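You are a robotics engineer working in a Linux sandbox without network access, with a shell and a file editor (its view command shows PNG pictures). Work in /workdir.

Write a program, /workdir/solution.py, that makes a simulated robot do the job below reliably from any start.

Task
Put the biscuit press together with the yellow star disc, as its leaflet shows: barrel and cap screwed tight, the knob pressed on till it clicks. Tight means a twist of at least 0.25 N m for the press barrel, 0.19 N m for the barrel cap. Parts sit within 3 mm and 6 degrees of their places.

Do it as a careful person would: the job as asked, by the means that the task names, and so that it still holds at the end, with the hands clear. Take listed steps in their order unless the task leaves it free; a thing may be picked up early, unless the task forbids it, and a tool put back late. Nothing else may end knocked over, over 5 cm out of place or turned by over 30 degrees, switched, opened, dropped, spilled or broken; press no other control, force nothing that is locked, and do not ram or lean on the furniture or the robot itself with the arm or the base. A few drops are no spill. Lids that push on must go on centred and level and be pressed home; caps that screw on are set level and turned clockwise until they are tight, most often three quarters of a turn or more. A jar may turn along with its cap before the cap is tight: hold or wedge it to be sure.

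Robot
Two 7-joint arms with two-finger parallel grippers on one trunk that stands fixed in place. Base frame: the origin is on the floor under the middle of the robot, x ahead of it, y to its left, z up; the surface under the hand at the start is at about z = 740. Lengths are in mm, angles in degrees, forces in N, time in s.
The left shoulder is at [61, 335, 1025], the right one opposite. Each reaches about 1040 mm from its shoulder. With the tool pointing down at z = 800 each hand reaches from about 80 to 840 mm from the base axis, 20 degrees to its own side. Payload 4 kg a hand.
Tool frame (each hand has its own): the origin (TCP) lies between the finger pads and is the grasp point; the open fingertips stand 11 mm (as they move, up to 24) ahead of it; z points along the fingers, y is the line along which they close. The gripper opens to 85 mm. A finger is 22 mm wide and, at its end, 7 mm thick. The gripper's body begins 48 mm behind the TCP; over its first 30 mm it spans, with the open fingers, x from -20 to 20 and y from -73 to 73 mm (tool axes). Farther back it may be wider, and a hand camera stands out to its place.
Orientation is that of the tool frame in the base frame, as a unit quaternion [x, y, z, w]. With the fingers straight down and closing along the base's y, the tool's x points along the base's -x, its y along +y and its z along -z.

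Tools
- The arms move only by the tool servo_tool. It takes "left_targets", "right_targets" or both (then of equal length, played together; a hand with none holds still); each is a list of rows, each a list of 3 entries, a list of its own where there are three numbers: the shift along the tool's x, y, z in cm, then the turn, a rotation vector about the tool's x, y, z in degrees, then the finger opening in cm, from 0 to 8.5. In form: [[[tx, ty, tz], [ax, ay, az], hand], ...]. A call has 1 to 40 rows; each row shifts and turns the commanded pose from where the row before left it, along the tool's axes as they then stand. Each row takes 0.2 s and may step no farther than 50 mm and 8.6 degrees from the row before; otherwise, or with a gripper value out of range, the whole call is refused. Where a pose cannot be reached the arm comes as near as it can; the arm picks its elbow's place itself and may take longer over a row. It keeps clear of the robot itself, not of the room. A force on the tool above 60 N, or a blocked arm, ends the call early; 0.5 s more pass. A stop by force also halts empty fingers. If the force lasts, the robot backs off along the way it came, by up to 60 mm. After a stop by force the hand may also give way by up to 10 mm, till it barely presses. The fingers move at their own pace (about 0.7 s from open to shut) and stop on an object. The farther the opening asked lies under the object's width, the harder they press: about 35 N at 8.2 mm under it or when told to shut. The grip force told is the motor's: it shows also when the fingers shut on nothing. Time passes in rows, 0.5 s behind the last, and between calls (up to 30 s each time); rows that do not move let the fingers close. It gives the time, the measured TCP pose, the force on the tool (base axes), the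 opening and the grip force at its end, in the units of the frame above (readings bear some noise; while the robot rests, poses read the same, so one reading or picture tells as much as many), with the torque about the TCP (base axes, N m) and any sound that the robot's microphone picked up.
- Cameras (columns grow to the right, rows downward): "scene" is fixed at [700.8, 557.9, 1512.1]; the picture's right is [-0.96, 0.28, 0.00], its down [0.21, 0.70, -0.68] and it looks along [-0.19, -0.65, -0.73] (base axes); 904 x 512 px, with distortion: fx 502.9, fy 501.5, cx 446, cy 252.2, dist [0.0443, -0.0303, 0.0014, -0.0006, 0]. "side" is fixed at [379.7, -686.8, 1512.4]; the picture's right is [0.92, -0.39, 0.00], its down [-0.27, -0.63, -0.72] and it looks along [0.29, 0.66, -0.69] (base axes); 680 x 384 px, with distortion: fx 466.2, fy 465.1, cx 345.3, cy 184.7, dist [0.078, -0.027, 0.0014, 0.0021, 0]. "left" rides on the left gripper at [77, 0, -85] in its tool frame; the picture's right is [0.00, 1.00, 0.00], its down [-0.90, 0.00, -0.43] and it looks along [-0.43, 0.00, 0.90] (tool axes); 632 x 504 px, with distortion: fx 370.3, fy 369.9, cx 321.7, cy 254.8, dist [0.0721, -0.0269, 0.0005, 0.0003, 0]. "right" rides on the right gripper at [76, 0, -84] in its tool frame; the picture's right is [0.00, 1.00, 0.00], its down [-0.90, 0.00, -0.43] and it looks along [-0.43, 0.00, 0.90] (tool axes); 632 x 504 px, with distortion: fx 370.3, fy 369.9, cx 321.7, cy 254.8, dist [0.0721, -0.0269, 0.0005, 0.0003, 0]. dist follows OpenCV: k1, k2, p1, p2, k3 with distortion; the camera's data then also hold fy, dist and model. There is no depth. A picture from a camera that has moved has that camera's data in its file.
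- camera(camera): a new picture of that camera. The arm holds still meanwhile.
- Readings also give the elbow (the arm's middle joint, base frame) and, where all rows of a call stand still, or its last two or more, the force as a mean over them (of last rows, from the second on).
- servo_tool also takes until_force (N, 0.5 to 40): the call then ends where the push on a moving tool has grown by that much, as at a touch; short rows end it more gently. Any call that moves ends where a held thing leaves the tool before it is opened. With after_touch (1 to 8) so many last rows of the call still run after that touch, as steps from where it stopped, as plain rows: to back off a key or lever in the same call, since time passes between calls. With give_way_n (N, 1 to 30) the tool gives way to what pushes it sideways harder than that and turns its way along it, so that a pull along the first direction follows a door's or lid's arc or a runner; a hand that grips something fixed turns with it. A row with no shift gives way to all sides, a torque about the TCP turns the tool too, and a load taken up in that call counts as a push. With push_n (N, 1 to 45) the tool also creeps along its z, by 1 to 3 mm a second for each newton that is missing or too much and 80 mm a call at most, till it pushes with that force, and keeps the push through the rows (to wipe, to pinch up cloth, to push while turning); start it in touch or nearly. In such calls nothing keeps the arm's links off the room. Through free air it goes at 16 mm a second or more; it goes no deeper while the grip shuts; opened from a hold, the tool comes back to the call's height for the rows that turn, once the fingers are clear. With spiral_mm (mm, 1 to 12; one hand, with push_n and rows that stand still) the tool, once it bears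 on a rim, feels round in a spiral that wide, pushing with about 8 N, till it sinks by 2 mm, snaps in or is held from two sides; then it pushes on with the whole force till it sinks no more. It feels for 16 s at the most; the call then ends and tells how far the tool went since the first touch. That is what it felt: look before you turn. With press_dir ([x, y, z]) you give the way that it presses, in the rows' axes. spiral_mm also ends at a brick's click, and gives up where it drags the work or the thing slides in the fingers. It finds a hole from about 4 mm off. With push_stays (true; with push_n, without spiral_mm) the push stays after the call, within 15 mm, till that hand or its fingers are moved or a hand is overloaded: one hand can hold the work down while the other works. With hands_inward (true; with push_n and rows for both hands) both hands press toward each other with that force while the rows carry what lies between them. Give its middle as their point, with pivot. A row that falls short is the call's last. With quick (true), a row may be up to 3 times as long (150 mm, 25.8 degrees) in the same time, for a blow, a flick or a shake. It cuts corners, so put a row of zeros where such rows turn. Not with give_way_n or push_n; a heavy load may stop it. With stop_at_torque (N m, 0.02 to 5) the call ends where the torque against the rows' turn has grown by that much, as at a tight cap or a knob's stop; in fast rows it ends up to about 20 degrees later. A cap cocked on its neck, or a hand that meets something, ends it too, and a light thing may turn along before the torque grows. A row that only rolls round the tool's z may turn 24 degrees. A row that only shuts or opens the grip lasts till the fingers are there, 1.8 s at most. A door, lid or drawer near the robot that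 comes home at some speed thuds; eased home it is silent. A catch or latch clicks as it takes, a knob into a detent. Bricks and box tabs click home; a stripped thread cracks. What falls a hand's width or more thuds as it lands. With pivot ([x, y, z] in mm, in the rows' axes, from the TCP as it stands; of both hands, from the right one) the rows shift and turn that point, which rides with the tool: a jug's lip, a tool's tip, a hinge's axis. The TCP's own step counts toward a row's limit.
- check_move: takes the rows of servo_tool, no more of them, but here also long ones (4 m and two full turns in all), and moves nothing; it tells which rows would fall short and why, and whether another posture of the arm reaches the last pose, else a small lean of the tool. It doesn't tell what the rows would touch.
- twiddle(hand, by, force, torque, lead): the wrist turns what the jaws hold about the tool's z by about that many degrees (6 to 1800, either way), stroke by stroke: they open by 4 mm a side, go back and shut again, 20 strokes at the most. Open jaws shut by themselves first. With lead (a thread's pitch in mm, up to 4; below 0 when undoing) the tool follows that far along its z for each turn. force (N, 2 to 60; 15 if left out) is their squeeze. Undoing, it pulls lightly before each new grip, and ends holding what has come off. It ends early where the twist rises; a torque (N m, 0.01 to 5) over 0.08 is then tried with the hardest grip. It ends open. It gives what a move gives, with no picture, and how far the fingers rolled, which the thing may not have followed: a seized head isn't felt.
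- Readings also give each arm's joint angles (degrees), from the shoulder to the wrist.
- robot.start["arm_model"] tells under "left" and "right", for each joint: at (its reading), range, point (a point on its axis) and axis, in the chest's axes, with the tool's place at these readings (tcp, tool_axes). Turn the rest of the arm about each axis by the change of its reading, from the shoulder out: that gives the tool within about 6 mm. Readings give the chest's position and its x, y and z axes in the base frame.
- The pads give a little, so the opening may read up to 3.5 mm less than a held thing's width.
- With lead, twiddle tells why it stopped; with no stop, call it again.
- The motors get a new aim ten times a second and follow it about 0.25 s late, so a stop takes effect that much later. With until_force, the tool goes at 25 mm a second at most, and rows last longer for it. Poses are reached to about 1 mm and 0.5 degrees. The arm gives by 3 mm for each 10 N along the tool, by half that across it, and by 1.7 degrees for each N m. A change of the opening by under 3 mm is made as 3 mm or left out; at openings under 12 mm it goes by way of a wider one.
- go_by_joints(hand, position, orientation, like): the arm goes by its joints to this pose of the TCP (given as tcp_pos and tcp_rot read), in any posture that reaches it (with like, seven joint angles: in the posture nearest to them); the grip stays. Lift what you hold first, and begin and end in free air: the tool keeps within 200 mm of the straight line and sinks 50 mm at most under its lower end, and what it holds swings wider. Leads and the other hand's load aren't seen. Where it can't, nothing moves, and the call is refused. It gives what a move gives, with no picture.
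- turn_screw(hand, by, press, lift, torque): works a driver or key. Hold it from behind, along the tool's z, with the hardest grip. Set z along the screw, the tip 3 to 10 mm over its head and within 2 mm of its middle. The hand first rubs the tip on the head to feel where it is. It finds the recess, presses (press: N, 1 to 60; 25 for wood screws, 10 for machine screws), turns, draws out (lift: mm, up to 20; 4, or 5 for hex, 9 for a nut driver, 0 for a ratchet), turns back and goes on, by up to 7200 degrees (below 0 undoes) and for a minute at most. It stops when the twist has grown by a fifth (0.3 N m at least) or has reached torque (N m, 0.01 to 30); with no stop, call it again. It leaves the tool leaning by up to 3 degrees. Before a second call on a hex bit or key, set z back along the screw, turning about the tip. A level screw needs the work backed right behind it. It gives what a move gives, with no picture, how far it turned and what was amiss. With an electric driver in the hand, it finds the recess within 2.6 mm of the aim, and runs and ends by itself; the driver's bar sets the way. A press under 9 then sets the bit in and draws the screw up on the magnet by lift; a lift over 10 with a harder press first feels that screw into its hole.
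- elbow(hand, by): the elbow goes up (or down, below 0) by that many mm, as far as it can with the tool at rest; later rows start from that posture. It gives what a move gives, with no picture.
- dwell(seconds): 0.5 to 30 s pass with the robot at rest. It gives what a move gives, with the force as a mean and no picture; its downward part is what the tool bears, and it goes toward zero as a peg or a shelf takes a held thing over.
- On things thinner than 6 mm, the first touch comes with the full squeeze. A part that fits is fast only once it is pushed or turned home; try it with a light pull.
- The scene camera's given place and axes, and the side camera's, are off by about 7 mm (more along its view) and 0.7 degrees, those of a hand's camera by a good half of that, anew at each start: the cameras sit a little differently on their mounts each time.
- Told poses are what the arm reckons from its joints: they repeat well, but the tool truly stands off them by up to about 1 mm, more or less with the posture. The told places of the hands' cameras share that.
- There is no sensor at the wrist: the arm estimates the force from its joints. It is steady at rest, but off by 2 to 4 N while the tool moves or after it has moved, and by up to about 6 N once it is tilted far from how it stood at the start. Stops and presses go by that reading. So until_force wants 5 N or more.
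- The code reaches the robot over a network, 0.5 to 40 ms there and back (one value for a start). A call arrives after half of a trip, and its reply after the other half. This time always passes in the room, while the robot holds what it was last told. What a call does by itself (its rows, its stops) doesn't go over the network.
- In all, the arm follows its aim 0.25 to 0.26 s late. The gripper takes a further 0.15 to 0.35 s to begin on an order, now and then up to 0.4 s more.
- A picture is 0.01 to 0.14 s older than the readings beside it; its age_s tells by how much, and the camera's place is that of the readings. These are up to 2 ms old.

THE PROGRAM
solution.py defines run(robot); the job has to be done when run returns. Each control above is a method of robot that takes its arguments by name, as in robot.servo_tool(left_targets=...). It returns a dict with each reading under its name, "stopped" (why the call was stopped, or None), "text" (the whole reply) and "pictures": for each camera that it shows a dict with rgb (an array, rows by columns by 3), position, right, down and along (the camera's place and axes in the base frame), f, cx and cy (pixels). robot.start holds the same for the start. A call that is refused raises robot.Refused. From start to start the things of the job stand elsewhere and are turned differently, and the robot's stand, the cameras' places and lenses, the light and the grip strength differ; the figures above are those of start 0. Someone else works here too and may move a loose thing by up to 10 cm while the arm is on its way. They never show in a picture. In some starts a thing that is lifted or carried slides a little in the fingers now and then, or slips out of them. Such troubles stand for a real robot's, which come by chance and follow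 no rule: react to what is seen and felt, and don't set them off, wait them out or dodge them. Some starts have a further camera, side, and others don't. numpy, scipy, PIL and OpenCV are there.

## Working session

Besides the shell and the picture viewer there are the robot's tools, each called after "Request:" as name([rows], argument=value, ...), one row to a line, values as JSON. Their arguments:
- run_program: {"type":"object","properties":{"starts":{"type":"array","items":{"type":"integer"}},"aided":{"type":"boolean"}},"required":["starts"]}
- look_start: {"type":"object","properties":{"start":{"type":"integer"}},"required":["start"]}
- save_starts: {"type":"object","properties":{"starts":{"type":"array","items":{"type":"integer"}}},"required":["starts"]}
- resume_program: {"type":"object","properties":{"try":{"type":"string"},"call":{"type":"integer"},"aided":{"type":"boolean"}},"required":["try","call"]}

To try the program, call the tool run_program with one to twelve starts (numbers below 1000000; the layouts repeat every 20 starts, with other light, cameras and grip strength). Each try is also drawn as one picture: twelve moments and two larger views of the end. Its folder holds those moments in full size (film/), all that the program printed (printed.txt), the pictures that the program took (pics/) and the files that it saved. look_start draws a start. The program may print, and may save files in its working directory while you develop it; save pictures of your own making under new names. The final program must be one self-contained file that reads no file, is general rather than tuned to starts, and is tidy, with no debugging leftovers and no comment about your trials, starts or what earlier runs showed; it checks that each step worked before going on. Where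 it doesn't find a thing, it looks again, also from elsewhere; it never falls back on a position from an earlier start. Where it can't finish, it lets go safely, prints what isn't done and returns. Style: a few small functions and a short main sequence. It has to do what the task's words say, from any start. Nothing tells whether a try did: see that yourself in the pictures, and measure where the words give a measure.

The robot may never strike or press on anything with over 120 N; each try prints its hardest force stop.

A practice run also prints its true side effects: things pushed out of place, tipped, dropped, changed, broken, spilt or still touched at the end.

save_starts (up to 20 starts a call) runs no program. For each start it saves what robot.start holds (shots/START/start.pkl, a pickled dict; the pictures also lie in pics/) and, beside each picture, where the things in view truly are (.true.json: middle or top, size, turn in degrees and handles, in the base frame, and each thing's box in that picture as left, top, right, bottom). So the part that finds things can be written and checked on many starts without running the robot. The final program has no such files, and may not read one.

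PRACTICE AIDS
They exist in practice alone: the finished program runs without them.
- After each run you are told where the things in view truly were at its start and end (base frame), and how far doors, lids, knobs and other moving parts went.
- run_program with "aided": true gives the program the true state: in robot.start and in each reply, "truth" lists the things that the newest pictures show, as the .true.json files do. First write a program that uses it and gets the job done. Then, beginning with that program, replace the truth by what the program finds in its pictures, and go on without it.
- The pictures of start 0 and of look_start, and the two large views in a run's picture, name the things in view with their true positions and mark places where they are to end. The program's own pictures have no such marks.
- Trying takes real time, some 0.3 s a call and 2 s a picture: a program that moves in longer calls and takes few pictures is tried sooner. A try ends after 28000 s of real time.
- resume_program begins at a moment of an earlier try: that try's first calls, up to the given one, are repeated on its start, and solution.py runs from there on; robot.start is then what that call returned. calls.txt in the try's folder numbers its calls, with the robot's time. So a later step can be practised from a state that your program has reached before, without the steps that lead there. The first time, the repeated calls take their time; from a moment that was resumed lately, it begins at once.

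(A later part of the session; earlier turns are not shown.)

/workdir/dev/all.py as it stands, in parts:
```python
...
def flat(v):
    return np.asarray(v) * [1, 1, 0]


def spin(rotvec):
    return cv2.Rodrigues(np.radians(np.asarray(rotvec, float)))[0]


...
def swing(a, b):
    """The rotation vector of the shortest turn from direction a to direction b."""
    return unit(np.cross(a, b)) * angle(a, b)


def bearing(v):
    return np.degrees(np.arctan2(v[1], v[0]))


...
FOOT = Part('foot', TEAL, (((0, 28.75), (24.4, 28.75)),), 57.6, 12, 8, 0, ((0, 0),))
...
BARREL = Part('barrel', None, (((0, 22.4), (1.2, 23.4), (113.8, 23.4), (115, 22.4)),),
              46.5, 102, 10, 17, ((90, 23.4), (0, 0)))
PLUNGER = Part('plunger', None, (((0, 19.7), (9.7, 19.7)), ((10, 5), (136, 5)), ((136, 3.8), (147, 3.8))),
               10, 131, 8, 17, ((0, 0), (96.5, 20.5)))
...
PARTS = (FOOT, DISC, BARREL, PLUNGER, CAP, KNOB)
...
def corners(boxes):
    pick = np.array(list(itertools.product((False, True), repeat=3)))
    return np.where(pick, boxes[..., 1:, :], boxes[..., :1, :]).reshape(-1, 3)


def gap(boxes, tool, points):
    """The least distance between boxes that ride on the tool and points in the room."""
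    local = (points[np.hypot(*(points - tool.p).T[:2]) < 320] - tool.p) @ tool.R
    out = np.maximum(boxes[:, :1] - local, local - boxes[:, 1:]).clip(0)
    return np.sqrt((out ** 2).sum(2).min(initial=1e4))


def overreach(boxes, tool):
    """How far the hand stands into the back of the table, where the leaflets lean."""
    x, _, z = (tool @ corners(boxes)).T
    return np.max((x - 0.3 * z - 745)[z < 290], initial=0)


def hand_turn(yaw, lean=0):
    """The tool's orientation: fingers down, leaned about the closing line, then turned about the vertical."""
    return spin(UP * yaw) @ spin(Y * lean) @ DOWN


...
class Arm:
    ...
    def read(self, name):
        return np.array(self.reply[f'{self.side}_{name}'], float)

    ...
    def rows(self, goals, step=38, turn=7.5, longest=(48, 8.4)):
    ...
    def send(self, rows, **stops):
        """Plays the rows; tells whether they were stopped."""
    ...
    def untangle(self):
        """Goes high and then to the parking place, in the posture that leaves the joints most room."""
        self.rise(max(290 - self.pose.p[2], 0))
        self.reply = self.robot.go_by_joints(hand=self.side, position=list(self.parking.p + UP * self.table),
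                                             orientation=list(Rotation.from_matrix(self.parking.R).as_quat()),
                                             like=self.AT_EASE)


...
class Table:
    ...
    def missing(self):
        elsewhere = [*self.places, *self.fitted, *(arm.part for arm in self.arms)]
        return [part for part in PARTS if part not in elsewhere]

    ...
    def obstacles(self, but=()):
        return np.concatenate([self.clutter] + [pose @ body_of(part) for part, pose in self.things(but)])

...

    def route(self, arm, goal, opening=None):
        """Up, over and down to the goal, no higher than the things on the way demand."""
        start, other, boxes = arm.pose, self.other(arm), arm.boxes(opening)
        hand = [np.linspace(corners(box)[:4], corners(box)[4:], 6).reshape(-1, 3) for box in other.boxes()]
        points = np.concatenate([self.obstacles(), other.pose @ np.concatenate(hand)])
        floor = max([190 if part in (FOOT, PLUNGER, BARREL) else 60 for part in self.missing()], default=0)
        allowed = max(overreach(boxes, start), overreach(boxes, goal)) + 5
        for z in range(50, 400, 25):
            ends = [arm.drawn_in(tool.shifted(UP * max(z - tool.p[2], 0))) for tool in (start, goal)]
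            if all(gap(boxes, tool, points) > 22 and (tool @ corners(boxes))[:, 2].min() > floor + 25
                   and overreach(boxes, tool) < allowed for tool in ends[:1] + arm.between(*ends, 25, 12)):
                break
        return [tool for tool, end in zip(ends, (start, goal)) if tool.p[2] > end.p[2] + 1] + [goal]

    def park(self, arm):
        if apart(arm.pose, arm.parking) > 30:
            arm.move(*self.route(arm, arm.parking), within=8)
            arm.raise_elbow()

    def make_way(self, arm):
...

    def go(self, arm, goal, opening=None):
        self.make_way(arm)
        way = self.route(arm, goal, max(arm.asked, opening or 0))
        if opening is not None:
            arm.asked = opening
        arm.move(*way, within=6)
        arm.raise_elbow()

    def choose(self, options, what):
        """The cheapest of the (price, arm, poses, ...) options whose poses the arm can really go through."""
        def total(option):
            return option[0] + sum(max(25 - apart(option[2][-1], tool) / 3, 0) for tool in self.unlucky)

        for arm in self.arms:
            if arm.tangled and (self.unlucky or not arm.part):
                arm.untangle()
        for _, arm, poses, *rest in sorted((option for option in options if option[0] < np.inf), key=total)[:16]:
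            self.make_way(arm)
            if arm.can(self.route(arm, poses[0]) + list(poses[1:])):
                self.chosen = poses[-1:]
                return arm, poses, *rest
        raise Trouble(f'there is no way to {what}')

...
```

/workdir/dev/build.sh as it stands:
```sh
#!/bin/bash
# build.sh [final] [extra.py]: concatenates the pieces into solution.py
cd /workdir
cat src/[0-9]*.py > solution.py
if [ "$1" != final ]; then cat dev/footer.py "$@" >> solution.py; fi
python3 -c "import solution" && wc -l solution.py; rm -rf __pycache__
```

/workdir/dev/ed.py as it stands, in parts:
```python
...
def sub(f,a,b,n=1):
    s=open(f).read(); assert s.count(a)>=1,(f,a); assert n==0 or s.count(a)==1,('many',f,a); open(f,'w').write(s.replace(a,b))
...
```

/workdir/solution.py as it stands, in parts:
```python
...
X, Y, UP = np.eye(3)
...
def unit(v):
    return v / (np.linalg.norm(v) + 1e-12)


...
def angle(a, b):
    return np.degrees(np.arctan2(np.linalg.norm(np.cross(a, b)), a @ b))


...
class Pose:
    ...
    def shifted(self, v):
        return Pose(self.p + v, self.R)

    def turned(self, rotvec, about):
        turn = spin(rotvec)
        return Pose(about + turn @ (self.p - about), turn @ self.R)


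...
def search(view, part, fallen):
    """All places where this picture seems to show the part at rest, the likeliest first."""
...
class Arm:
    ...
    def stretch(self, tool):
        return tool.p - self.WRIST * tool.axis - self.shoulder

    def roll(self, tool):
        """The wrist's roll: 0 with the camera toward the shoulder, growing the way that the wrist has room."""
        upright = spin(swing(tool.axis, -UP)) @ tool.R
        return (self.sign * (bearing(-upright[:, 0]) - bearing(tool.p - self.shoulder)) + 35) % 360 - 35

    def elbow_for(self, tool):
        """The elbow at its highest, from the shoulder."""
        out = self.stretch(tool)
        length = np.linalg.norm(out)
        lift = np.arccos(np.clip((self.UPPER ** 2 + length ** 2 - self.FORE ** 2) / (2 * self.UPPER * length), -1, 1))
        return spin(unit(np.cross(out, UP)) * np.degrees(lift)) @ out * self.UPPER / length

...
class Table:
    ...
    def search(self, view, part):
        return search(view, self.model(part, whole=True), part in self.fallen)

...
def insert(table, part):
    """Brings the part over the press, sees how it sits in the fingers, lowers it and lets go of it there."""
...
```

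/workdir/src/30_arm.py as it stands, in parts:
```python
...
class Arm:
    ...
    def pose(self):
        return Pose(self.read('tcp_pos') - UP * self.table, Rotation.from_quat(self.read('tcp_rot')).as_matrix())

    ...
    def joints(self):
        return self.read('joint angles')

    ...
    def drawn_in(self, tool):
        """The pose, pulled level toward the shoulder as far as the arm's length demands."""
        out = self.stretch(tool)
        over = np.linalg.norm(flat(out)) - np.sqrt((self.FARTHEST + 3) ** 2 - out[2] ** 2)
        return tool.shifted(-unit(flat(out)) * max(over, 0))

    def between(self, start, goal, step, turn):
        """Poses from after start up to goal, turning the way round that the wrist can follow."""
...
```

```bash
cd /workdir && export OMP_NUM_THREADS=1 OPENBLAS_NUM_THREADS=1 && cat > dev/fk.py <<'E'
import pickle,sys,re,glob
sys.path.insert(0,'/workdir')
import numpy as np
from solution import *
S0=pickle.load(open('/workdir/shots/0/start.pkl','rb'))
class R0: start=S0
def fk(side,J):
    m=S0['arm_model'][side]; T=Pose([0,0,0])
    for at,p,a,j in zip(m['at'],m['point'],m['axis'],J):
        T=T@Pose([0,0,0]).turned(np.array(a)*(j-at),np.array(p))
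    t=T@Pose(m['tcp'],Rotation.from_matrix(np.array(m['tool_axes']).T).as_matrix())
    return t.shifted(UP*(1024.7-740))
def logged(pat):
    for f in sorted(glob.glob('/workdir/runs/%s/log.txt'%pat)):
        ctx=''
        for l in open(f):
            m=re.search(r'\. ([LR]) .* J \[([^\]]*)\]',l)
            if m: yield f.split('/')[-2],l,'left' if m[1]=='L' else 'right',np.array(m[2].split(),float)
E
cat > dev/t12.py <<'E'
from fk import *
arms={s:Arm(R0,s) for s in('left','right')}
def wrist(a,tool):
    out=a.stretch(tool); f=unit(out-a.elbow_for(tool)); n=unit(np.cross(UP,out)); h=unit(np.cross(f,tool.axis))
    sa=lambda u,v,ax: np.degrees(np.arctan2(np.cross(u,v)@ax,u@v))
    return a.sign*sa(n,h,f), angle(f,tool.axis), (a.sign*sa(tool.R[:,1],h,tool.axis)+35)%360-35
seen=set()
for run,l,side,J in logged('02[2-4]*'):
    t=fk(side,J); a=arms[side]; lean=angle(t.axis,-UP)
    key=(run,side,tuple((t.axis*5).round()))
    if lean>30 and key not in seen:
        seen.add(key)
        j5,j6,r=wrist(a,t)
        print(run[-8:],side[0],'lean %.0f'%lean,t.p.round(),'J3 %d J567'%J[2],J[4:].astype(int),'pred %.0f %.0f %.0f'%(j5,j6,180-r),'old %.0f'%(180-a.roll(t)))
E
cd dev && python3 t12.py
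```

```text
start103 r lean 42 [585. 119.  83.] J3 40 J567 [  9  41 -81] pred 54 54 -107 old -57
start103 r lean 47 [310.  61. 163.] J3 -6 J567 [34 97 32] pred 30 96 35 old 61
start103 r lean 35 [395.  32. 180.] J3 -10 J567 [34 86 43] pred 28 84 47 old 73
start103 r lean 55 [565.  77.  56.] J3 -55 J567 [-15   4  92] pred -100 45 148 old 40
start103 l lean 42 [574. 187.  86.] J3 17 J567 [-55  76 139] pred -44 68 132 old 84
start103 l lean 49 [297.  14. 158.] J3 23 J567 [27 71 45] pred 38 79 34 old 82
start103 l lean 67 [412.  95.  48.] J3 -2 J567 [-70  67 172] pred -72 68 173 old 65
start103 l lean 66 [422.  95.  51.] J3 -4 J567 [-69  65 171] pred -72 68 172 old 67
start106 l lean 55 [730. -14.  84.] J3 121 J567 [13 18 64] pred -84 43 124 old 41
start106 l lean 35 [436.  97. 164.] J3 102 J567 [ 33  95 -72] pred -19 90 -29 old -47
start106 r lean 36 [400.  24. 181.] J3 -7 J567 [33 86 44] pred 29 85 47 old 73
start106 r lean 35 [399.  29. 158.] J3 -7 J567 [33 82 42] pred 29 81 45 old 72
start106 r lean 55 [ 401. -137.   58.] J3 -30 J567 [-13  72 138] pred -35 80 157 old 109
start106 r lean 42 [318. -75.  85.] J3 19 J567 [36 48 37] pred 46 57 26 old 95
start106 r lean 47 [ 407. -165.  137.] J3 3 J567 [-41  73 151] pred -40 72 149 old 94
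start106 r lean 36 [319.  14. 159.] J3 20 J567 [22 66 54] pred 32 71 44 old 82
start106 l lean 64 [416. 101.  51.] J3 82 J567 [69 62 50] pred -71 67 172 old 67
start106 r lean 67 [406. -51.  48.] J3 -49 J567 [-68  17 174] pred -93 67 186 old 51
start106 r lean 67 [430. -34.  51.] J3 -38 J567 [-26  59 134] pred -59 79 157 old 82
start107 r lean 42 [509.  -4.  86.] J3 40 J567 [   4   72 -112] pred 37 81 -133 old -99
start107 r lean 42 [509.  -5.  56.] J3 39 J567 [   3   71 -113] pred 37 79 -134 old -99
start107 r lean 48 [432. -18. 160.] J3 0 J567 [-34  94 -40] pred -34 94 -41 old -70
start107 r lean 55 [525. -20.  56.] J3 -57 J567 [-31   3 117] pred -99 51 162 old 46
start107 l lean 56 [541.  91.  84.] J3 16 J567 [-70  78 148] pred -61 68 143 old 73
start107 l lean 35 [444.  10. 159.] J3 51 J567 [-9 84 70] pred 25 89 44 old 65
start107 r lean 66 [443.  20.  50.] J3 -38 J567 [-22  69 127] pred -55 85 147 old 86
start107 l lean 66 [413. 157.  46.] J3 -6 J567 [-59  65 169] pred -63 69 172 old 73
start107 l lean 66 [401.  95.  22.] J3 -10 J567 [-68  58 175] pred -74 66 178 old 64
start108 l lean 30 [704. -51. 278.] J3 -9 J567 [-18  77  60] pred -26 78 62 old 50
start109 r lean 55 [645. -63.  84.] J3 -56 J567 [ 3 -2 69] pred -106 44 151 old 36
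start109 r lean 36 [316.  31. 155.] J3 -20 J567 [31 93 22] pred 20 89 31 old 51
start109 l lean 35 [395.  -4. 180.] J3 -14 J567 [36 85 41] pred 28 82 47 old 75
start109 l lean 34 [397.  -9. 159.] J3 -14 J567 [37 81 39] pred 29 78 45 old 75
start109 l lean 54 [ 409. -161.   59.] J3 36 J567 [  15   81 -117] pred 47 91 -130 old -95
start109 l lean 42 [488. -91.  92.] J3 -15 J567 [154 -78 -60] pred -39 82 126 old 94
start109 l lean 42 [481. -81.  59.] J3 -14 J567 [154 -76 -58] pred -38 80 128 old 94
start109 l lean 48 [318. -59. 162.] J3 62 J567 [ 165 -104 -118] pred 25 107 31 old 48
start109 r lean 66 [410. -69.  51.] J3 -32 J567 [-54  42 159] pred -75 68 174 old 63
start109 r lean 66 [399. -13.  19.] J3 -41 J567 [-55  28 160] pred -85 66 178 old 57
start109 l lean 66 [417.  76.  48.] J3 29 J567 [ 95 -92  -2] pred -75 67 174 old 64
start109 l lean 66 [414.  70.  50.] J3 28 J567 [ 95 -92  -2] pred -75 68 174 old 64
start112 r lean 43 [519.   6.  85.] J3 -20 J567 [-28  62 119] pred -45 69 129 old 84
start112 r lean 49 [305.  32. 161.] J3 13 J567 [24 90 40] pred 31 94 34 old 64
start112 r lean 35 [398.  11. 184.] J3 10 J567 [24 79 51] pred 29 82 46 old 74
start112 r lean 35 [402.   1. 128.] J3 10 J567 [24 72 48] pred 30 75 43 old 75
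start112 r lean 55 [421. 186.  53.] J3 -66 J567 [-29 -27 102] pred -132 44 166 old 24
start112 l lean 42 [436. 289.  83.] J3 8 J567 [-44  65 155] pred -40 61 151 old 93
start112 l lean 41 [451. 294.  34.] J3 8 J567 [-48  60 160] pred -44 56 155 old 93
start112 l lean 48 [313. -38. 165.] J3 22 J567 [19 87 44] pred 31 93 33 old 63
start112 l lean 66 [413.  70.  47.] J3 -9 J567 [-70  60 170] pred -75 67 173 old 63
start112 l lean 66 [408.  14.  27.] J3 -14 J567 [-78  54 175] pred -85 66 177 old 58
start103 r lean 42 [591. 114.  85.] J3 37 J567 [ 13  41 -84] pred 54 53 -108 old -57
start103 r lean 49 [554.  80. 131.] J3 -16 J567 [61 86 58] pred 48 81 63 old 100
start109 r lean 55 [646. -64.  80.] J3 -1 J567 [ 75 -43 -30] pred -106 43 150 old 35
start109 r lean 36 [499. -99. 135.] J3 60 J567 [ 159  -93 -115] pred 21 93 34 old 51
start109 r lean 34 [503. -88. 139.] J3 43 J567 [ 171  -90 -124] pred 20 93 35 old 51
start108 l lean 41 [732.  71.  85.] J3 -14 J567 [-31  67  99] pred -45 70 103 old 70
start108 l lean 48 [306.   3. 156.] J3 5 J567 [29 86 34] pred 31 88 32 old 67
start108 l lean 35 [398.  30. 182.] J3 3 J567 [29 76 48] pred 30 77 47 old 79
start108 l lean 36 [402.  42. 153.] J3 3 J567 [30 72 46] pred 31 73 45 old 80
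start108 l lean 55 [568. 105.  60.] J3 58 J567 [  -8   86 -111] pred 42 95 -137 old -104
start108 l lean 42 [577. 207.  90.] J3 -40 J567 [172 -57 -72] pred -43 68 133 old 86
start110 l lean 55 [ 537. -231.   86.] J3 16 J567 [-83 -26  40] pred 101 36 -135 old -33
start110 l lean 35 [391. -24. 161.] J3 28 J567 [ 6 86 51] pred 23 90 37 old 57
start110 l lean 35 [459.   7. 127.] J3 19 J567 [19 70 58] pred 32 75 48 old 80
start110 l lean 55 [ 540. -144.   51.] J3 -23 J567 [-55  42 125] pred -75 55 133 old 55
start110 r lean 42 [ 521. -248.   86.] J3 -29 J567 [-34  39 123] pred -57 52 141 old 70
start110 r lean 48 [367.  47. 163.] J3 7 J567 [30 91 42] pred 34 94 39 old 68
start110 l lean 66 [462.  78.  52.] J3 -22 J567 [-72  48 169] pred -83 66 174 old 59
start111 r lean 56 [ 390. -120.   88.] J3 28 J567 [-122  -40   24] pred 70 59 193 old -64
start111 r lean 54 [ 394. -106.   28.] J3 12 J567 [-111  -46    9] pred 73 56 186 old -66
start111 r lean 35 [501. -77. 161.] J3 -58 J567 [-162  -90  111] pred -24 92 -41 old -60
start111 r lean 36 [486.   5. 148.] J3 -61 J567 [-160  -88  104] pred -28 90 -47 old -68
start111 r lean 35 [492.   6. 133.] J3 -64 J567 [-156  -86  103] pred -28 88 -46 old -68
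start111 r lean 35 [484.  15. 189.] J3 -8 J567 [ 31 101  43] pred 25 100 46 old 60
start111 r lean 36 [481.  13. 125.] J3 -8 J567 [31 95 40] pred 25 94 43 old 61
start111 r lean 55 [ 401. -118.   58.] J3 -42 J567 [ -4  70 128] pred -37 81 157 old 107
start111 r lean 30 [314. -58.  64.] J3 20 J567 [27 38 49] pred 41 45 34 old 92
start111 r lean 60 [ 405. -131.  135.] J3 3 J567 [-48  81 156] pred -47 79 154 old 90
start111 r lean 60 [ 406. -129.  126.] J3 2 J567 [-49  79 157] pred -49 78 156 old 88
start111 r lean 35 [ 401. -115.  166.] J3 47 J567 [-13  92  44] pred 11 92 18 old 30
start111 r lean 34 [ 405. -109.  142.] J3 18 J567 [ 2 87 27] pred 11 89 17 old 29
start111 l lean 66 [484.  77.  52.] J3 -58 J567 [-13  23 118] pred -82 67 170 old 59
start113 r lean 42 [575. 231.  78.] J3 50 J567 [ -8  62 -88] pred 44 69 -106 old -75
start113 r lean 48 [391.  36. 163.] J3 -24 J567 [ 50 101  31] pred 36 93 41 old 71
start113 r lean 35 [475.  10. 180.] J3 -11 J567 [38 86 51] pred 31 84 55 old 81
start113 r lean 35 [476.   4. 151.] J3 -10 J567 [38 83 48] pred 31 81 52 old 80
start113 r lean 55 [405. 164.  59.] J3 -54 J567 [ -3 -27  68] pred -135 47 171 old 24
start113 l lean 42 [418. 267.  84.] J3 -42 J567 [ -9  45 120] pred -43 58 153 old 90
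start113 l lean 47 [383.  -7. 156.] J3 14 J567 [34 72 48] pred 42 78 42 old 88
start113 l lean 66 [474.  70.  54.] J3 33 J567 [-105   96  175] pred -98 67 181 old 47
start113 l lean 66 [483.  17.  21.] J3 28 J567 [-113   91  172] pred -107 66 181 old 42
start113 r lean 66 [522. -52.  57.] J3 -56 J567 [ -3  70 114] pred -55 88 145 old 89
start113 l lean 66 [482.  78.  46.] J3 -11 J567 [-76  58 168] pred -82 67 170 old 59
start113 l lean 63 [487.  78. 272.] J3 -11 J567 [-65  68 131] pred -69 72 133 old 58
start114 l lean 31 [700.  18. 278.] J3 -18 J567 [-9 57 44] pred -24 59 52 old 34
start114 r lean 30 [ 711. -240.  251.] J3 10 J567 [-38  82 -86] pred -31 79 -90 old -109
start114 l lean 42 [301.   7.  84.] J3 -42 J567 [  80   74 -164] pred 67 47 206 old -64
start114 l lean 43 [399. -45. 157.] J3 -38 J567 [ 54 108  27] pred 30 96 41 old 64
start114 r lean 35 [384. -50. 168.] J3 -8 J567 [16 96 15] pred 11 96 19 old 29
start114 r lean 35 [417. -10. 164.] J3 -15 J567 [39 82 40] pred 30 78 47 old 77
start114 r lean 35 [497. -16. 139.] J3 -14 J567 [42 80 48] pred 32 76 54 old 84
start114 r lean 66 [482. -85.  47.] J3 -55 J567 [-52  12 153] pred -94 66 177 old 49
start114 r lean 66 [503. -30.  26.] J3 -60 J567 [-73   4 176] pred -104 66 179 old 45
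start114 l lean 30 [ 452. -242.  242.] J3 -19 J567 [45 74 98] pred 30 70 105 old 124
start115 r lean 43 [ 579. -122.   85.] J3 56 J567 [ -6  38 -70] pred 56 56 -118 old -56
start115 r lean 48 [435. -94. 154.] J3 -26 J567 [-14  88 -46] pred -30 93 -33 old -62
start115 r lean 36 [398.   3. 184.] J3 -16 J567 [38 86 39] pred 29 82 46 old 74
start115 r lean 35 [389.  11. 131.] J3 -16 J567 [39 80 35] pred 29 76 42 old 74
start115 r lean 55 [439. 181.  50.] J3 -56 J567 [-4 12 87] pred -91 49 146 old 46
start115 l lean 55 [426. 287.  87.] J3 -10 J567 [-55  55 162] pred -60 61 167 old 73
start115 l lean 35 [322. -33. 162.] J3 16 J567 [11 87 39] pred 20 90 31 old 50
start115 l lean 66 [409.  72.  45.] J3 -4 J567 [-73  64 173] pred -76 67 174 old 62
start115 l lean 65 [408.  72.  47.] J3 -13 J567 [-68  56 170] pred -75 66 174 old 64
```

```bash
cd /workdir && cat dev/ed.py && cp -r src /tmp/src_024 && PYTHONPATH=dev python3 - <<'E'
from ed import *
between(a,'    def roll(self, tool):','    def elbow_for','')
between(a,'    def reaches(self, tool):','    def drawn_in','''    def wrist(self, tool):
        """Twist, bend and roll of the wrist with the elbow at its highest. The last joint reads 180 less the roll."""
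        out, across = self.stretch(tool), tool.R[:, 1]
        forearm = out - self.elbow_for(tool)
        hinge = np.cross(forearm, tool.axis)
        roll = self.sign * bearing([across @ hinge, np.cross(across, hinge) @ tool.axis])
        return angle(np.cross(UP, out), hinge), angle(forearm, tool.axis), (roll + 20) % 360 - 20

    def reaches(self, tool):
        out = self.stretch(tool)
        if not self.NEAREST < np.linalg.norm(out) < self.FARTHEST or self.elbow_for(tool) @ unit(flat(out)) < 50:
            return False
        twist, bend, roll = self.wrist(tool)
        return twist < 110 and 25 < bend < 112 and 8 < roll < 320

    def effort(self, tool):
        """A rough price for taking this pose: travel, lean and joints near their ends count."""
        stretch, (twist, bend, roll) = np.linalg.norm(self.stretch(tool)), self.wrist(tool)
        return (np.linalg.norm(tool.p - self.pose.p) / 100 + abs(roll + self.joints[6] - 180) / 80 + abs(roll - 150) / 40
                + angle(tool.axis, -UP) / 3 + max(stretch - 670, 400 - stretch, 0) / 10 + max(twist - 45, 0) / 4
                + max(55 - bend, bend - 95, 0) / 2 + max(30 - roll, roll - 295, 0) / 2)

''')
between(a,'        ends = []\n        for tool in (start, goal):','    def rows','''        ends = []
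        for tool in (start, goal):
            lean = swing(-UP, tool.axis)
            yaw = bearing(spin(-lean) @ -tool.R[:, 0])
            wound = bearing(tool.p - self.shoulder) + self.sign * self.wrist(tool)[2]
            ends.append(np.r_[tool.p, yaw + 360 * round((wound - yaw) / 360), lean])
        change = ends[1] - ends[0]
        count = int(max(np.linalg.norm(change[:3]) / step, np.linalg.norm(change[3:]) / turn)) + 1
        way = [ends[0] + change * i / count for i in range(1, count)]
        return [self.drawn_in(Pose(x[:3], spin(x[4:]) @ hand_turn(x[3]))) for x in way] + [goal]

''')
between(a,'        self.reply = self.robot.go_by_joints','\n\n\n','''        place, turn = self.parking.p + UP * self.table, Rotation.from_matrix(self.parking.R).as_quat()
        with contextlib.suppress(self.robot.Refused):
            self.reply = self.robot.go_by_joints(hand=self.side, position=list(place), orientation=list(turn), like=self.AT_EASE)''')
E
tail -15 src/30_arm.py
```

```text
import os; os.chdir('/workdir')
g='src/10_geometry.py'; v='src/20_vision.py'; a='src/30_arm.py'; t='src/40_table.py'; h='src/50_handling.py'; s='src/60_steps.py'; f='dev/footer.py'
def sub(f,a,b,n=1):
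    s=open(f).read(); assert s.count(a)>=1,(f,a); assert n==0 or s.count(a)==1,('many',f,a); open(f,'w').write(s.replace(a,b))
def between(f,a,b,new):
    s=open(f).read(); i=s.index(a); j=s.index(b,i+1) if b else len(s); open(f,'w').write(s[:i]+new+s[j:])
        self.fingers(opening)

    def raise_elbow(self):
        """The elbow drifts down as the arm moves about; this brings it back up."""
        if abs(self.joints[2]) > 25:
            self.reply = self.robot.elbow(hand=self.side, by=300)

    def untangle(self):
        """Goes high and then to the parking place, in the posture that leaves the joints most room."""
        self.rise(max(290 - self.pose.p[2], 0))
        place, turn = self.parking.p + UP * self.table, Rotation.from_matrix(self.parking.R).as_quat()
        with contextlib.suppress(self.robot.Refused):
            self.reply = self.robot.go_by_joints(hand=self.side, position=list(place), orientation=list(turn), like=self.AT_EASE)
```

```bash
cd /workdir && export OMP_NUM_THREADS=1 OPENBLAS_NUM_THREADS=1 && PYTHONPATH=dev python3 - <<'E'
from ed import *
between(t,'    def route(self, arm, goal','    def park','''    def route(self, arm, goal, opening=None):
        """Up, over and down to the goal, no higher than the things on the way demand or the other hand allows."""
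        other, boxes = self.other(arm), arm.boxes(opening)
        hand = other.pose @ np.concatenate([np.linspace(*corners(box).reshape(2, 4, 3), 6) for box in other.boxes()]).reshape(-1, 3)
        points = np.concatenate([self.obstacles(), hand])
        floor = max([190 if part in (FOOT, PLUNGER, BARREL) else 60 for part in self.missing()], default=0)
        ends = raised = [arm.pose, goal]
        allowed = max(overreach(boxes, end) for end in ends) + 5
        for z in range(50, 400, 25):
            higher = [arm.drawn_in(end.shifted(UP * max(z - end.p[2], 0))) for end in ends]
            if any(gap(boxes, tool, hand) < min(gap(boxes, end, hand), 20) for tool, end in zip(higher, ends)):
                break
            raised = higher
            if all(gap(boxes, tool, points) > 22 and (tool @ corners(boxes))[:, 2].min() > floor + 25
                   and overreach(boxes, tool) < allowed for tool in raised[:1] + arm.between(*raised, 25, 12)):
                break
        return [tool for tool, end in zip(raised, ends) if tool.p[2] > end.p[2] + 1] + [goal]

''')
sub(t,'''            if arm.tangled and (self.unlucky or not arm.part):
                arm.untangle()
''','''            if arm.tangled and (self.unlucky or not arm.part):
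                self.untangle(arm)
''')
sub(t,'''    def go(self, arm, goal, opening=None):''','''    def untangle(self, arm):
        for each in (self.other(arm), arm):
            with contextlib.suppress(*self.troubles):
                self.park(each)
        arm.untangle()

    def go(self, arm, goal, opening=None):''')
E
cat > dev/exp.py <<'E'
def _run(robot):
    table=Table(robot)
    arm=table.arms[0]; arm.asked=37
    for p in PARTS: table.fitted.append(p)
    table.untangle(arm)
    print(arm.joints)
    if arm.tangled:
        for pos,lean in (((440,500,275),-40),((440,500,275),40),((520,400,350),0),((400,335,200),0)):
            R=spin(Y*lean)@hand_turn(120)
            try:
                arm.reply=robot.go_by_joints(hand='left',position=list(np.array(pos)+UP*740),orientation=list(Rotation.from_matrix(R).as_quat()),like=arm.AT_EASE)
                print(pos,lean,arm.joints); break
            except robot.Refused as e: print(pos,lean,e)
E
dev/build.sh dev/exp.py; grep -n "" runs/024_start108/calls.txt | sed -n 160,172p | cut -c1-200; cat dev/t6.py
```

```text
1436 solution.py
160:160 260.9 s servo_tool
161:161 261.9 s servo_tool
162:162 262.8 s servo_tool
163:163 263.8 s servo_tool
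164:164 264.8 s servo_tool
165:165 265.8 s servo_tool
166:166 266.7 s servo_tool
167:167 267.8 s servo_tool
168:168 270.4 s servo_tool
from load import *
import pickle,json,time
for i in range(20):
    st=pickle.load(open(f'/workdir/shots/{i}/start.pkl','rb'))
    T=Table(types.SimpleNamespace(start=st,Refused=KeyError))
    tr=json.load(open(glob.glob(f'/workdir/shots/{i}/pics/*scene.true.json')[0]))
    for part in PARTS:
        t=truth_of(tr,part); R=spin(UP*t['yaw'])@spin(Y*t['tilt']); T.places[part]=Pose(np.array(t['centre'])-UP*740-R[:,2]*height_of(part)/2,R)
    out=[]
    for part in PARTS:
        t0=time.time()
        o=sorted(ways_to_take(T,part,T.places[part],T.obstacles([part])),key=lambda o:o[0])[0]
        hold=o[4].inv()
        out.append('%s %.0f %s tilt %.0f'%(part.name[-6:],o[0],o[1].side[0],angle(hold.axis,-UP)*np.sign(hold.axis[0]+1e-9)))
        T.places.pop(part)
    print(i,' | '.join(out))
```

Request:
resume_program(try="024_start108", call=158)

```text
start 108: the program ran to its end; ended at 259 s after 0 calls; force stops 0; side effects: bp barrel is still touched; picture: runs/025_start108/film.png
truly, at the start (base frame, mm): biscuit press foot middle [583.0, 69.0, 752.0], turned 6.0 degrees; yellow star disc middle [715.0, -208.0, 761.0], turned 107.0 degrees; press plunger middle [645.0, -14.0, 813.0], turned 159.0 degrees; press barrel middle [734.0, 23.0, 763.0], turned -91.0 degrees; barrel cap middle [512.0, -65.0, 750.0], turned 158.0 degrees; plunger knob middle [723.0, -79.0, 754.0], turned -128.0 degrees; pressing block middle [580.0, 435.0, 752.0], turned 90.0 degrees; pink flower disc middle [641.0, -232.0, 761.0], turned 107.0 degrees; pressing block middle [670.0, 435.0, 752.0], turned 90.0 degrees; disc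 rest middle [715.0, -208.0, 749.0], turned -163.0 degrees; strainer plate middle [590.0, 540.0, 748.0], turned 90.0 degrees; thrust collar middle [755.0, 435.0, 744.0], turned 90.0 degrees
truly, at the end (base frame, mm): biscuit press foot middle [402.0, 39.0, 752.0], turned 5.0 degrees; yellow star disc middle [402.0, 39.0, 754.0], turned -119.0 degrees; press plunger middle [645.0, -14.0, 813.0], turned 159.0 degrees; press barrel middle [573.0, 157.0, 1022.0], turned -11.0 degrees; barrel cap middle [512.0, -65.0, 750.0], turned 158.0 degrees; plunger knob middle [723.0, -79.0, 754.0], turned -128.0 degrees; pressing block middle [580.0, 435.0, 752.0], turned 90.0 degrees; pressing block middle [670.0, 435.0, 752.0], turned 90.0 degrees; thrust collar middle [755.0, 435.0, 744.0], turned 90.0 degrees; carton leaflet middle [936.0, 230.0, 873.0], turned 90.0 degrees; pink flower disc middle [641.0, -232.0, 761.0], turned 107.0 degrees; strainer plate middle [590.0, 540.0, 748.0], turned 90.0 degrees
t(robot))
         ~~~~^^^^^^^^^^^^^^^
  File "solution.py", line 1425, in _run
    table=Table(robot)
  File "solution.py", line 1415, in _table
    def _table(self,robot): _D.table=self; self.places={}; self.fitted=[]; _Table(self,robot)
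                                                                           ~~~~~~^^^^^^^^^^^^
  File "solution.py", line 682, in __init__
    self.arms = [Arm(robot, 'left'), Arm(robot, 'right')]
                 ~~~^^^^^^^^^^^^^^^
  File "solution.py", line 476, in __init__
    self.mount = self.pose.inv() @ camera_pose(robot.start['pictures'][side], self.table)
                                               ~~~~~~~~~~~~~~~~~~~~~~~^^^^^^
KeyError: 'left'

t=0 calls=0 views=0 cpu=0
```

```bash
cd /workdir/dev && export OMP_NUM_THREADS=1 OPENBLAS_NUM_THREADS=1 && python3 t6.py; cat t7.py
```

```text
0 foot 12 r tilt -8 | w disc 10 r tilt 0 | barrel 44 r tilt -48 | lunger 9 l tilt 8 | cap 8 l tilt 0 | knob 9 l tilt -8
1 foot 16 r tilt 0 | w disc 13 r tilt 0 | barrel 39 l tilt -48 | lunger 7 r tilt 0 | cap 7 l tilt 0 | knob 27 l tilt -16
2 foot 7 l tilt 0 | w disc 9 r tilt -8 | barrel 60 r tilt 90 | lunger 21 r tilt -26 | cap 9 r tilt 0 | knob 14 r tilt -8
3 foot 16 r tilt 0 | w disc 10 r tilt -8 | barrel 47 r tilt -48 | lunger 8 r tilt 0 | cap 27 r tilt -8 | knob 6 l tilt 0
4 foot 8 r tilt 0 | w disc 13 r tilt 0 | barrel 92 l tilt -48 | lunger 6 r tilt 0 | cap 11 r tilt 8 | knob 29 l tilt -8
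5 foot 8 r tilt 0 | w disc 8 r tilt 0 | barrel 39 r tilt -48 | lunger 20 l tilt -16 | cap 9 l tilt -8 | knob 14 r tilt -8
6 foot 10 l tilt 0 | w disc 9 r tilt 0 | barrel 62 l tilt -48 | lunger 6 l tilt 0 | cap 9 r tilt 0 | knob 7 r tilt 0
7 foot 10 l tilt 0 | w disc 10 r tilt -8 | barrel 44 r tilt -48 | lunger 10 r tilt 8 | cap 8 r tilt 0 | knob 20 l tilt -16
8 foot 10 r tilt 0 | w disc 9 r tilt 0 | barrel 57 l tilt -48 | lunger 8 r tilt 0 | cap 9 l tilt 0 | knob 11 r tilt -8
9 foot 18 l tilt -8 | w disc 9 r tilt -8 | barrel 58 r tilt 90 | lunger 16 r tilt -16 | cap 8 r tilt 0 | knob 7 r tilt 0
10 foot 10 r tilt 0 | w disc 7 r tilt 0 | barrel 62 l tilt -48 | lunger 15 r tilt 16 | cap 7 l tilt 0 | knob 7 r tilt 0
11 foot 13 r tilt 0 | w disc 13 r tilt -16 | barrel 40 r tilt -48 | lunger 12 l tilt 16 | cap 6 l tilt 0 | knob 7 r tilt 0
12 foot 12 l tilt 0 | w disc 6 r tilt 0 | barrel 60 l tilt 90 | lunger 5 l tilt 0 | cap 10 l tilt 8 | knob 8 r tilt 0
13 foot 11 l tilt 0 | w disc 11 r tilt -8 | barrel 53 r tilt -48 | lunger 5 l tilt 0 | cap 10 l tilt -8 | knob 10 r tilt 0
14 foot 10 l tilt 0 | w disc 10 r tilt 0 | barrel 61 l tilt -60 | lunger 6 l tilt 0 | cap 8 r tilt 0 | knob 8 r tilt 0
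15 foot 8 l tilt 0 | w disc 9 r tilt -8 | barrel 58 r tilt -90 | lunger 14 r tilt -16 | cap 7 l tilt 0 | knob 7 r tilt 0
16 foot 15 l tilt -8 | w disc 9 r tilt 0 | barrel 80 r tilt 90 | lunger 5 r tilt 0 | cap 8 l tilt 0 | knob 44 r tilt -16
17 foot 21 r tilt 8 | w disc 11 r tilt -8 | barrel 62 l tilt 90 | lunger 6 r tilt 0 | cap 9 r tilt 0 | knob 8 r tilt 0
18 foot 9 r tilt 0 | w disc 9 r tilt -8 | barrel 43 r tilt -48 | lunger 7 r tilt 0 | cap 9 l tilt 0 | knob 7 r tilt 0
19 foot 11 r tilt 0 | w disc 11 r tilt -8 | barrel 53 r tilt -48 | lunger 5 r tilt 0 | cap 10 l tilt -8 | knob 8 l tilt 0
from load import *
import pickle,json,time
for i in (3,12,4,16,8):
    st=pickle.load(open(f'/workdir/shots/{i}/start.pkl','rb'))
    T=Table(types.SimpleNamespace(start=st,Refused=KeyError))
    tr=json.load(open(glob.glob(f'/workdir/shots/{i}/pics/*scene.true.json')[0]))
    for part in PARTS:
        t=truth_of(tr,part); R=spin(UP*t['yaw'])@spin(Y*t['tilt']); T.places[part]=Pose(np.array(t['centre'])-UP*740-R[:,2]*height_of(part)/2,R)
    T.places[FOOT]=Pose([400,20,0]); T.places.pop(BARREL); T.ends_known=True
    arm=T.arms[1]; arm.part=BARREL; arm.hold=grip_on(BARREL,0,145,13,10).inv()
    def choose(options,what):
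        for o in sorted(options,key=lambda o:o[0])[:2]: print(i,round(o[0]),o[2][1].p,o[2][1].axis,o[3],o[4],'%.1f s'%(time.time()-t0))
        raise Trouble
    T.choose=choose; t0=time.time()
    try: put_aside(T,arm)
    except Trouble: pass
```

```bash
cd /workdir && python3 - <<'E'
s=open('dev/exp.py').read()
s=s.replace("    table=Table(robot)\n","    p=robot.camera(camera='left')['pictures']; robot.start=robot.camera(camera='right'); robot.start['pictures'].update(p)\n    table=Table(robot)\n")
open('dev/exp.py','w').write(s)
E
dev/build.sh dev/exp.py
```

```text
1437 solution.py
```

Request:
resume_program(try="024_start108", call=158)

```text
start 108: the program ran to its end; ended at 259 s after 2 calls; force stops 0; side effects: bp barrel is still touched; picture: runs/026_start108/film.png
truly, at the start (base frame, mm): biscuit press foot middle [583.0, 69.0, 752.0], turned 6.0 degrees; yellow star disc middle [715.0, -208.0, 761.0], turned 107.0 degrees; press plunger middle [645.0, -14.0, 813.0], turned 159.0 degrees; press barrel middle [734.0, 23.0, 763.0], turned -91.0 degrees; barrel cap middle [512.0, -65.0, 750.0], turned 158.0 degrees; plunger knob middle [723.0, -79.0, 754.0], turned -128.0 degrees; pressing block middle [580.0, 435.0, 752.0], turned 90.0 degrees; pink flower disc middle [641.0, -232.0, 761.0], turned 107.0 degrees; pressing block middle [670.0, 435.0, 752.0], turned 90.0 degrees; disc rest middle [715.0, -208.0, 749.0], turned -163.0 degrees; strainer plate middle [590.0, 540.0, 748.0], turned 90.0 degrees; thrust collar middle [755.0, 435.0, 744.0], turned 90.0 degrees
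truly, at the end (base frame, mm): biscuit press foot middle [402.0, 39.0, 752.0], turned 5.0 degrees; yellow star disc middle [402.0, 39.0, 754.0], turned -119.0 degrees; press plunger middle [645.0, -14.0, 813.0], turned 159.0 degrees; press barrel middle [573.0, 157.0, 1022.0], turned -11.0 degrees; barrel cap middle [512.0, -65.0, 750.0], turned 158.0 degrees; plunger knob middle [723.0, -79.0, 754.0], turned -128.0 degrees; pressing block middle [580.0, 435.0, 752.0], turned 90.0 degrees; pressing block middle [670.0, 435.0, 752.0], turned 90.0 degrees; thrust collar middle [755.0, 435.0, 744.0], turned 90.0 degrees; carton leaflet middle [936.0, 230.0, 873.0], turned 90.0 degrees; pink flower disc middle [641.0, -232.0, 761.0], turned 107.0 degrees; strainer plate middle [590.0, 540.0, 748.0], turned 90.0 degrees
              ~~~~~~^^^^^^^^^^^^
  File "solution.py", line 682, in __init__
    self.arms = [Arm(robot, 'left'), Arm(robot, 'right')]
                 ~~~^^^^^^^^^^^^^^^
  File "solution.py", line 476, in __init__
    self.mount = self.pose.inv() @ camera_pose(robot.start['pictures'][side], self.table)
                 ^^^^^^^^^
  File "solution.py", line 487, in pose
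    return Pose(self.read('tcp_pos') - UP * self.table, Rotation.from_quat(self.read('tcp_rot')).as_matrix())
                ~~~~~~~~~^^^^^^^^^^^
  File "solution.py", line 483, in read
    return np.array(self.reply[f'{self.side}_{name}'], float)
                    ~~~~~~~~~~^^^^^^^^^^^^^^^^^^^^^^^
KeyError: 'left_tcp_pos'

t=0 calls=2 views=0 cpu=0
```

```bash
cd /workdir && python3 - <<'E'
s=open('dev/exp.py').read()
s=s.replace("robot.start=robot.camera(camera='right'); robot.start['pictures'].update(p)","p.update(robot.camera(camera='right')['pictures']); robot.start=dict(robot.dwell(seconds=0.5),pictures=p)")
open('dev/exp.py','w').write(s)
E
dev/build.sh dev/exp.py
```

```text
1437 solution.py
```

Request:
resume_program(try="024_start108", call=158)

```text
start 108: the program ran to its end; ended at 264 s after 10 calls; force stops 0; side effects: bp barrel is still touched; picture: runs/027_start108/film.png
truly, at the start (base frame, mm): biscuit press foot middle [583.0, 69.0, 752.0], turned 6.0 degrees; yellow star disc middle [715.0, -208.0, 761.0], turned 107.0 degrees; press plunger middle [645.0, -14.0, 813.0], turned 159.0 degrees; press barrel middle [734.0, 23.0, 763.0], turned -91.0 degrees; barrel cap middle [512.0, -65.0, 750.0], turned 158.0 degrees; plunger knob middle [723.0, -79.0, 754.0], turned -128.0 degrees; pressing block middle [580.0, 435.0, 752.0], turned 90.0 degrees; pink flower disc middle [641.0, -232.0, 761.0], turned 107.0 degrees; pressing block middle [670.0, 435.0, 752.0], turned 90.0 degrees; disc rest middle [715.0, -208.0, 749.0], turned -163.0 degrees; strainer plate middle [590.0, 540.0, 748.0], turned 90.0 degrees; thrust collar middle [755.0, 435.0, 744.0], turned 90.0 degrees
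truly, at the end (base frame, mm): biscuit press foot middle [402.0, 39.0, 752.0], turned 5.0 degrees; yellow star disc middle [402.0, 39.0, 754.0], turned -119.0 degrees; press plunger middle [645.0, -14.0, 813.0], turned 159.0 degrees; press barrel middle [457.0, 470.0, 989.0], turned -47.0 degrees; barrel cap middle [512.0, -65.0, 750.0], turned 158.0 degrees; plunger knob middle [723.0, -79.0, 754.0], turned -128.0 degrees; pressing block middle [580.0, 435.0, 752.0], turned 90.0 degrees; strainer plate middle [590.0, 540.0, 748.0], turned 90.0 degrees; pressing block middle [670.0, 435.0, 752.0], turned 90.0 degrees; pressing plate middle [710.0, 540.0, 753.0], turned 90.0 degrees; pink flower disc middle [641.0, -232.0, 761.0], turned 107.0 degrees; thrust collar middle [755.0, 435.0, 744.0], turned 90.0 degrees
[-12.9  15.9  15.   91.1 175.6 -73.7 -91.6]
(440, 500, 275) -40 it found no way there; nothing moved
(440, 500, 275) 40 it found no way there; nothing moved
(520, 400, 350) 0 it found no way there; nothing moved
(400, 335, 200) 0 it found no way there; nothing moved
t=264 calls=5 views=2 cpu=0
```

```bash
cd /workdir && grep -h -B1 "go_by" runs/023*/log.txt runs/024*/log.txt | grep -v "^--\|view\|REFUSED" | awk '$1>20' | sed 's/  */ /g; s/F \[[^]]*\]//' | cut -c1-150 | head -60
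```

```text
 258.9 c158 . L servo 13 [582.1 208.4 291. ] yaw 80 lean 41.8 w 46.4  J [-16 40 -15 67 149 -86 -70] ez 609 
 259.9 c159 . L servo 2 [582. 208.3 290.5] yaw 80 lean 41.8 w 46.4  J [-16 40 -15 68 149 -86 -70] ez 609 
 260.9 c160 . L servo 2 [581.8 208.5 290.5] yaw 80 lean 41.8 w 46.4  J [-16 40 -15 68 149 -86 -70] ez 608 
 261.9 c161 . L servo 2 [581.8 208.5 290.6] yaw 80 lean 41.8 w 46.4  J [-16 40 -15 68 149 -86 -70] ez 609 
 262.8 c162 . L servo 2 [581.8 208.5 290.6] yaw 80 lean 41.8 w 46.4  J [-16 40 -15 68 149 -86 -70] ez 608 
 263.8 c163 . L servo 2 [581.8 208.5 290.6] yaw 80 lean 41.8 w 46.4  J [-16 40 -15 68 149 -86 -70] ez 608 
 264.8 c164 . L servo 2 [581.8 208.5 290.6] yaw 80 lean 41.8 w 46.4  J [-16 40 -15 68 149 -86 -70] ez 608 
 265.8 c165 . L servo 2 [581.8 208.5 290.6] yaw 80 lean 41.8 w 46.4  J [-16 40 -15 68 149 -86 -70] ez 608 
 266.7 c166 . L servo 2 [581.8 208.5 290.6] yaw 80 lean 41.8 w 46.4  J [-16 40 -15 68 149 -86 -70] ez 608 
 267.8 c167 . L servo 2 [581.8 208.5 290.6] yaw 80 lean 41.8 w 46.4  J [-16 40 -15 68 149 -86 -70] ez 608 
 397.9 c220 . L servo 14 [458. 83.2 289.8] yaw 90 lean 65.8 w 71.2  J [-24 31 -26 111 -63 63 133] ez 648 
 401.8 c221 . L go_by 0 [439.6 500.2 274.6] yaw 120 lean 0.1 w 71.2  J [-23 16 2 93 -1 71 85] ez 688 
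 618.9 c338 . L servo 14 [457.3 78.1 290. ] yaw 90 lean 65.6 w 71.2  J [-26 31 -30 112 -62 61 132] ez 646 
 622.8 c339 . L go_by 0 [440. 499.9 274.5] yaw 120 lean 0.2 w 71.2  J [-23 16 1 93 0 70 85] ez 688 
 200.4 c130 . R servo 7 [491.3 3.1 290. ] yaw 150 lean 34.8 w 60.8  J [ 5 61 -68 42 -160 -105 98] ez 494 
 211.3 c131 . R go_by 0 [ 439.9 -499.9 275.2] yaw -120 lean 0.1 w 60.8  J [-25 17 -1 93 0 71 84] ez 688 
 432.6 c251 . L servo 14 [484. 81.2 289.4] yaw 90 lean 65.8 w 71.3  J [-14 31 -13 107 -66 69 134] ez 645 
 436.7 c252 . L go_by 0 [440.2 499.9 274.9] yaw 120 lean 0.1 w 71.3  J [-23 16 2 93 -1 71 85] ez 688 
 639.8 c356 . L servo 14 [484.9 79.4 291.2] yaw 91 lean 66.3 w 71.6  J [ -5 31 -1 106 -70 76 134] ez 646 
 644.0 c357 . L go_by 0 [440.3 500.8 274.6] yaw 120 lean 0.1 w 71.3  J [-23 17 2 93 -1 71 85] ez 688 
 240.6 c149 . R servo 12 [400.9 163.8 290.5] yaw -100 lean 55.2 w 70.8  J [ -7 44 -75 110 76 12 -32] ez 591 
 247.2 c150 . R go_by 0 [ 439.5 -500.1 275.4] yaw -120 lean 0.3 w 70.8  J [-25 16 -1 93 0 70 84] ez 689 
 443.7 c250 . L servo 13 [473.7 74.2 272.1] yaw 101 lean 66.0 w 71.6  J [ 29 32 46 121 -88 90 144] ez 637 stops so far: 1, the hardest at 60 N | stopp
 727.6 c404 . L servo 14 [484.7 78.8 269. ] yaw 92 lean 62.8 w 70.3  J [-11 32 -11 106 -65 68 131] ez 642 stops so far: 1, the hardest at 60 N
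 731.8 c405 . L go_by 0 [440.3 500.7 274.2] yaw 120 lean 0.1 w 72.0  J [-24 16 1 93 0 70 85] ez 688 stops so far: 1, the hardest at 60 N
 386.1 c214 . L servo 14 [410.1 71.5 290.2] yaw 80 lean 65.7 w 71.5  J [-14 29 -15 112 -61 73 137] ez 654 
 389.9 c215 . L go_by 0 [440.3 500.5 274.8] yaw 120 lean 0.3 w 71.5  J [-23 17 2 93 -1 71 85] ez 688 
 624.9 c349 . L servo 14 [409.4 76.4 266.6] yaw 81 lean 62.1 w 70.4  J [-14 30 -16 111 -58 70 134] ez 650 
 628.6 c350 . L go_by 0 [439.6 500.2 275.2] yaw 120 lean 0.0 w 71.9  J [-22 16 3 93 -1 71 85] ez 688 
```

```bash
cd /workdir && cat > dev/exp.py <<'E'
def _run(robot):
    p=robot.camera(camera='left')['pictures']; p.update(robot.camera(camera='right')['pictures']); robot.start=dict(robot.dwell(seconds=0.5),pictures=p)
    table=Table(robot)
    arm=table.arms[0]; arm.asked=37
    for p in PARTS: table.fitted.append(p)
    table.park(arm)
    print(arm.joints)
    def goj(t):
        try:
            arm.reply=robot.go_by_joints(hand='left',position=list(t.p+UP*740),orientation=list(Rotation.from_matrix(t.R).as_quat()),like=arm.AT_EASE)
            print('ok',arm.joints); return True
        except robot.Refused as e: print(e)
    for lean in (30,45,55,65):
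        t=arm.parking.turned(unit(np.cross(arm.stretch(arm.parking),UP))*lean,arm.parking.p+UP*arm.WRIST)
        arm.send(arm.rows([t])); print(lean,t.p,arm.wrist(t),arm.joints)
        if goj(arm.parking) or goj(t): break
E
dev/build.sh dev/exp.py
```

```text
1439 solution.py
```

Request:
resume_program(try="024_start108", call=158)

```text
start 108: the program ran to its end; ended at 268 s after 16 calls; force stops 0; side effects: bp barrel is still touched; picture: runs/028_start108/film.png
truly, at the start (base frame, mm): biscuit press foot middle [583.0, 69.0, 752.0], turned 6.0 degrees; yellow star disc middle [715.0, -208.0, 761.0], turned 107.0 degrees; press plunger middle [645.0, -14.0, 813.0], turned 159.0 degrees; press barrel middle [734.0, 23.0, 763.0], turned -91.0 degrees; barrel cap middle [512.0, -65.0, 750.0], turned 158.0 degrees; plunger knob middle [723.0, -79.0, 754.0], turned -128.0 degrees; pressing block middle [580.0, 435.0, 752.0], turned 90.0 degrees; pink flower disc middle [641.0, -232.0, 761.0], turned 107.0 degrees; pressing block middle [670.0, 435.0, 752.0], turned 90.0 degrees; disc rest middle [715.0, -208.0, 749.0], turned -163.0 degrees; strainer plate middle [590.0, 540.0, 748.0], turned 90.0 degrees; thrust collar middle [755.0, 435.0, 744.0], turned 90.0 degrees
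truly, at the end (base frame, mm): biscuit press foot middle [402.0, 39.0, 752.0], turned 5.0 degrees; yellow star disc middle [402.0, 39.0, 754.0], turned -119.0 degrees; press plunger middle [645.0, -14.0, 813.0], turned 159.0 degrees; press barrel middle [746.0, 598.0, 1179.0], turned -108.0 degrees; barrel cap middle [512.0, -65.0, 750.0], turned 158.0 degrees; plunger knob middle [723.0, -79.0, 754.0], turned -128.0 degrees; pink flower disc middle [641.0, -232.0, 761.0], turned 107.0 degrees; fruit press leaflet middle [943.0, 700.0, 873.0], turned -90.0 degrees
[-13.5  16.6  14.6  93.3 175.2 -70.9 -91. ]
30 [581.9 561.8 316.5] (np.float64(4.678848839129648e-15), np.float64(40.68397928686429), np.float64(96.47380059439105)) [ -5.9  16.8  24.   93.6 167.2 -41.3 -85.4]
it found no way there; nothing moved
it found no way there; nothing moved
45 [640.7 587.4 365.7] (np.float64(1.7948923360695548e-14), np.float64(25.68397928686434), np.float64(96.47380059439104)) [ -5.2  17.1  25.5  93.3 158.8 -27.5 -78.3]
it found no way there; nothing moved
it found no way there; nothing moved
55 [672.5 601.2 407. ] (np.float64(1.0041532843183733e-14), np.float64(15.68397928686436), np.float64(96.47380059439104)) [ -8.5  16.8  21.1  93.1 152.8 -17.7 -72.1]
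it found no way there; nothing moved
it found no way there; nothing moved
65 [697.2 612.  453.7] (np.float64(5.251983916486852e-14), np.float64(5.68397928686439), np.float64(96.47380059439101)) [-16.   16.4  10.8  93.3 145.2  -6.4 -63.4]
it found no way there; nothing moved
it found no way there; nothing moved
t=268 calls=8 views=2 cpu=0
```

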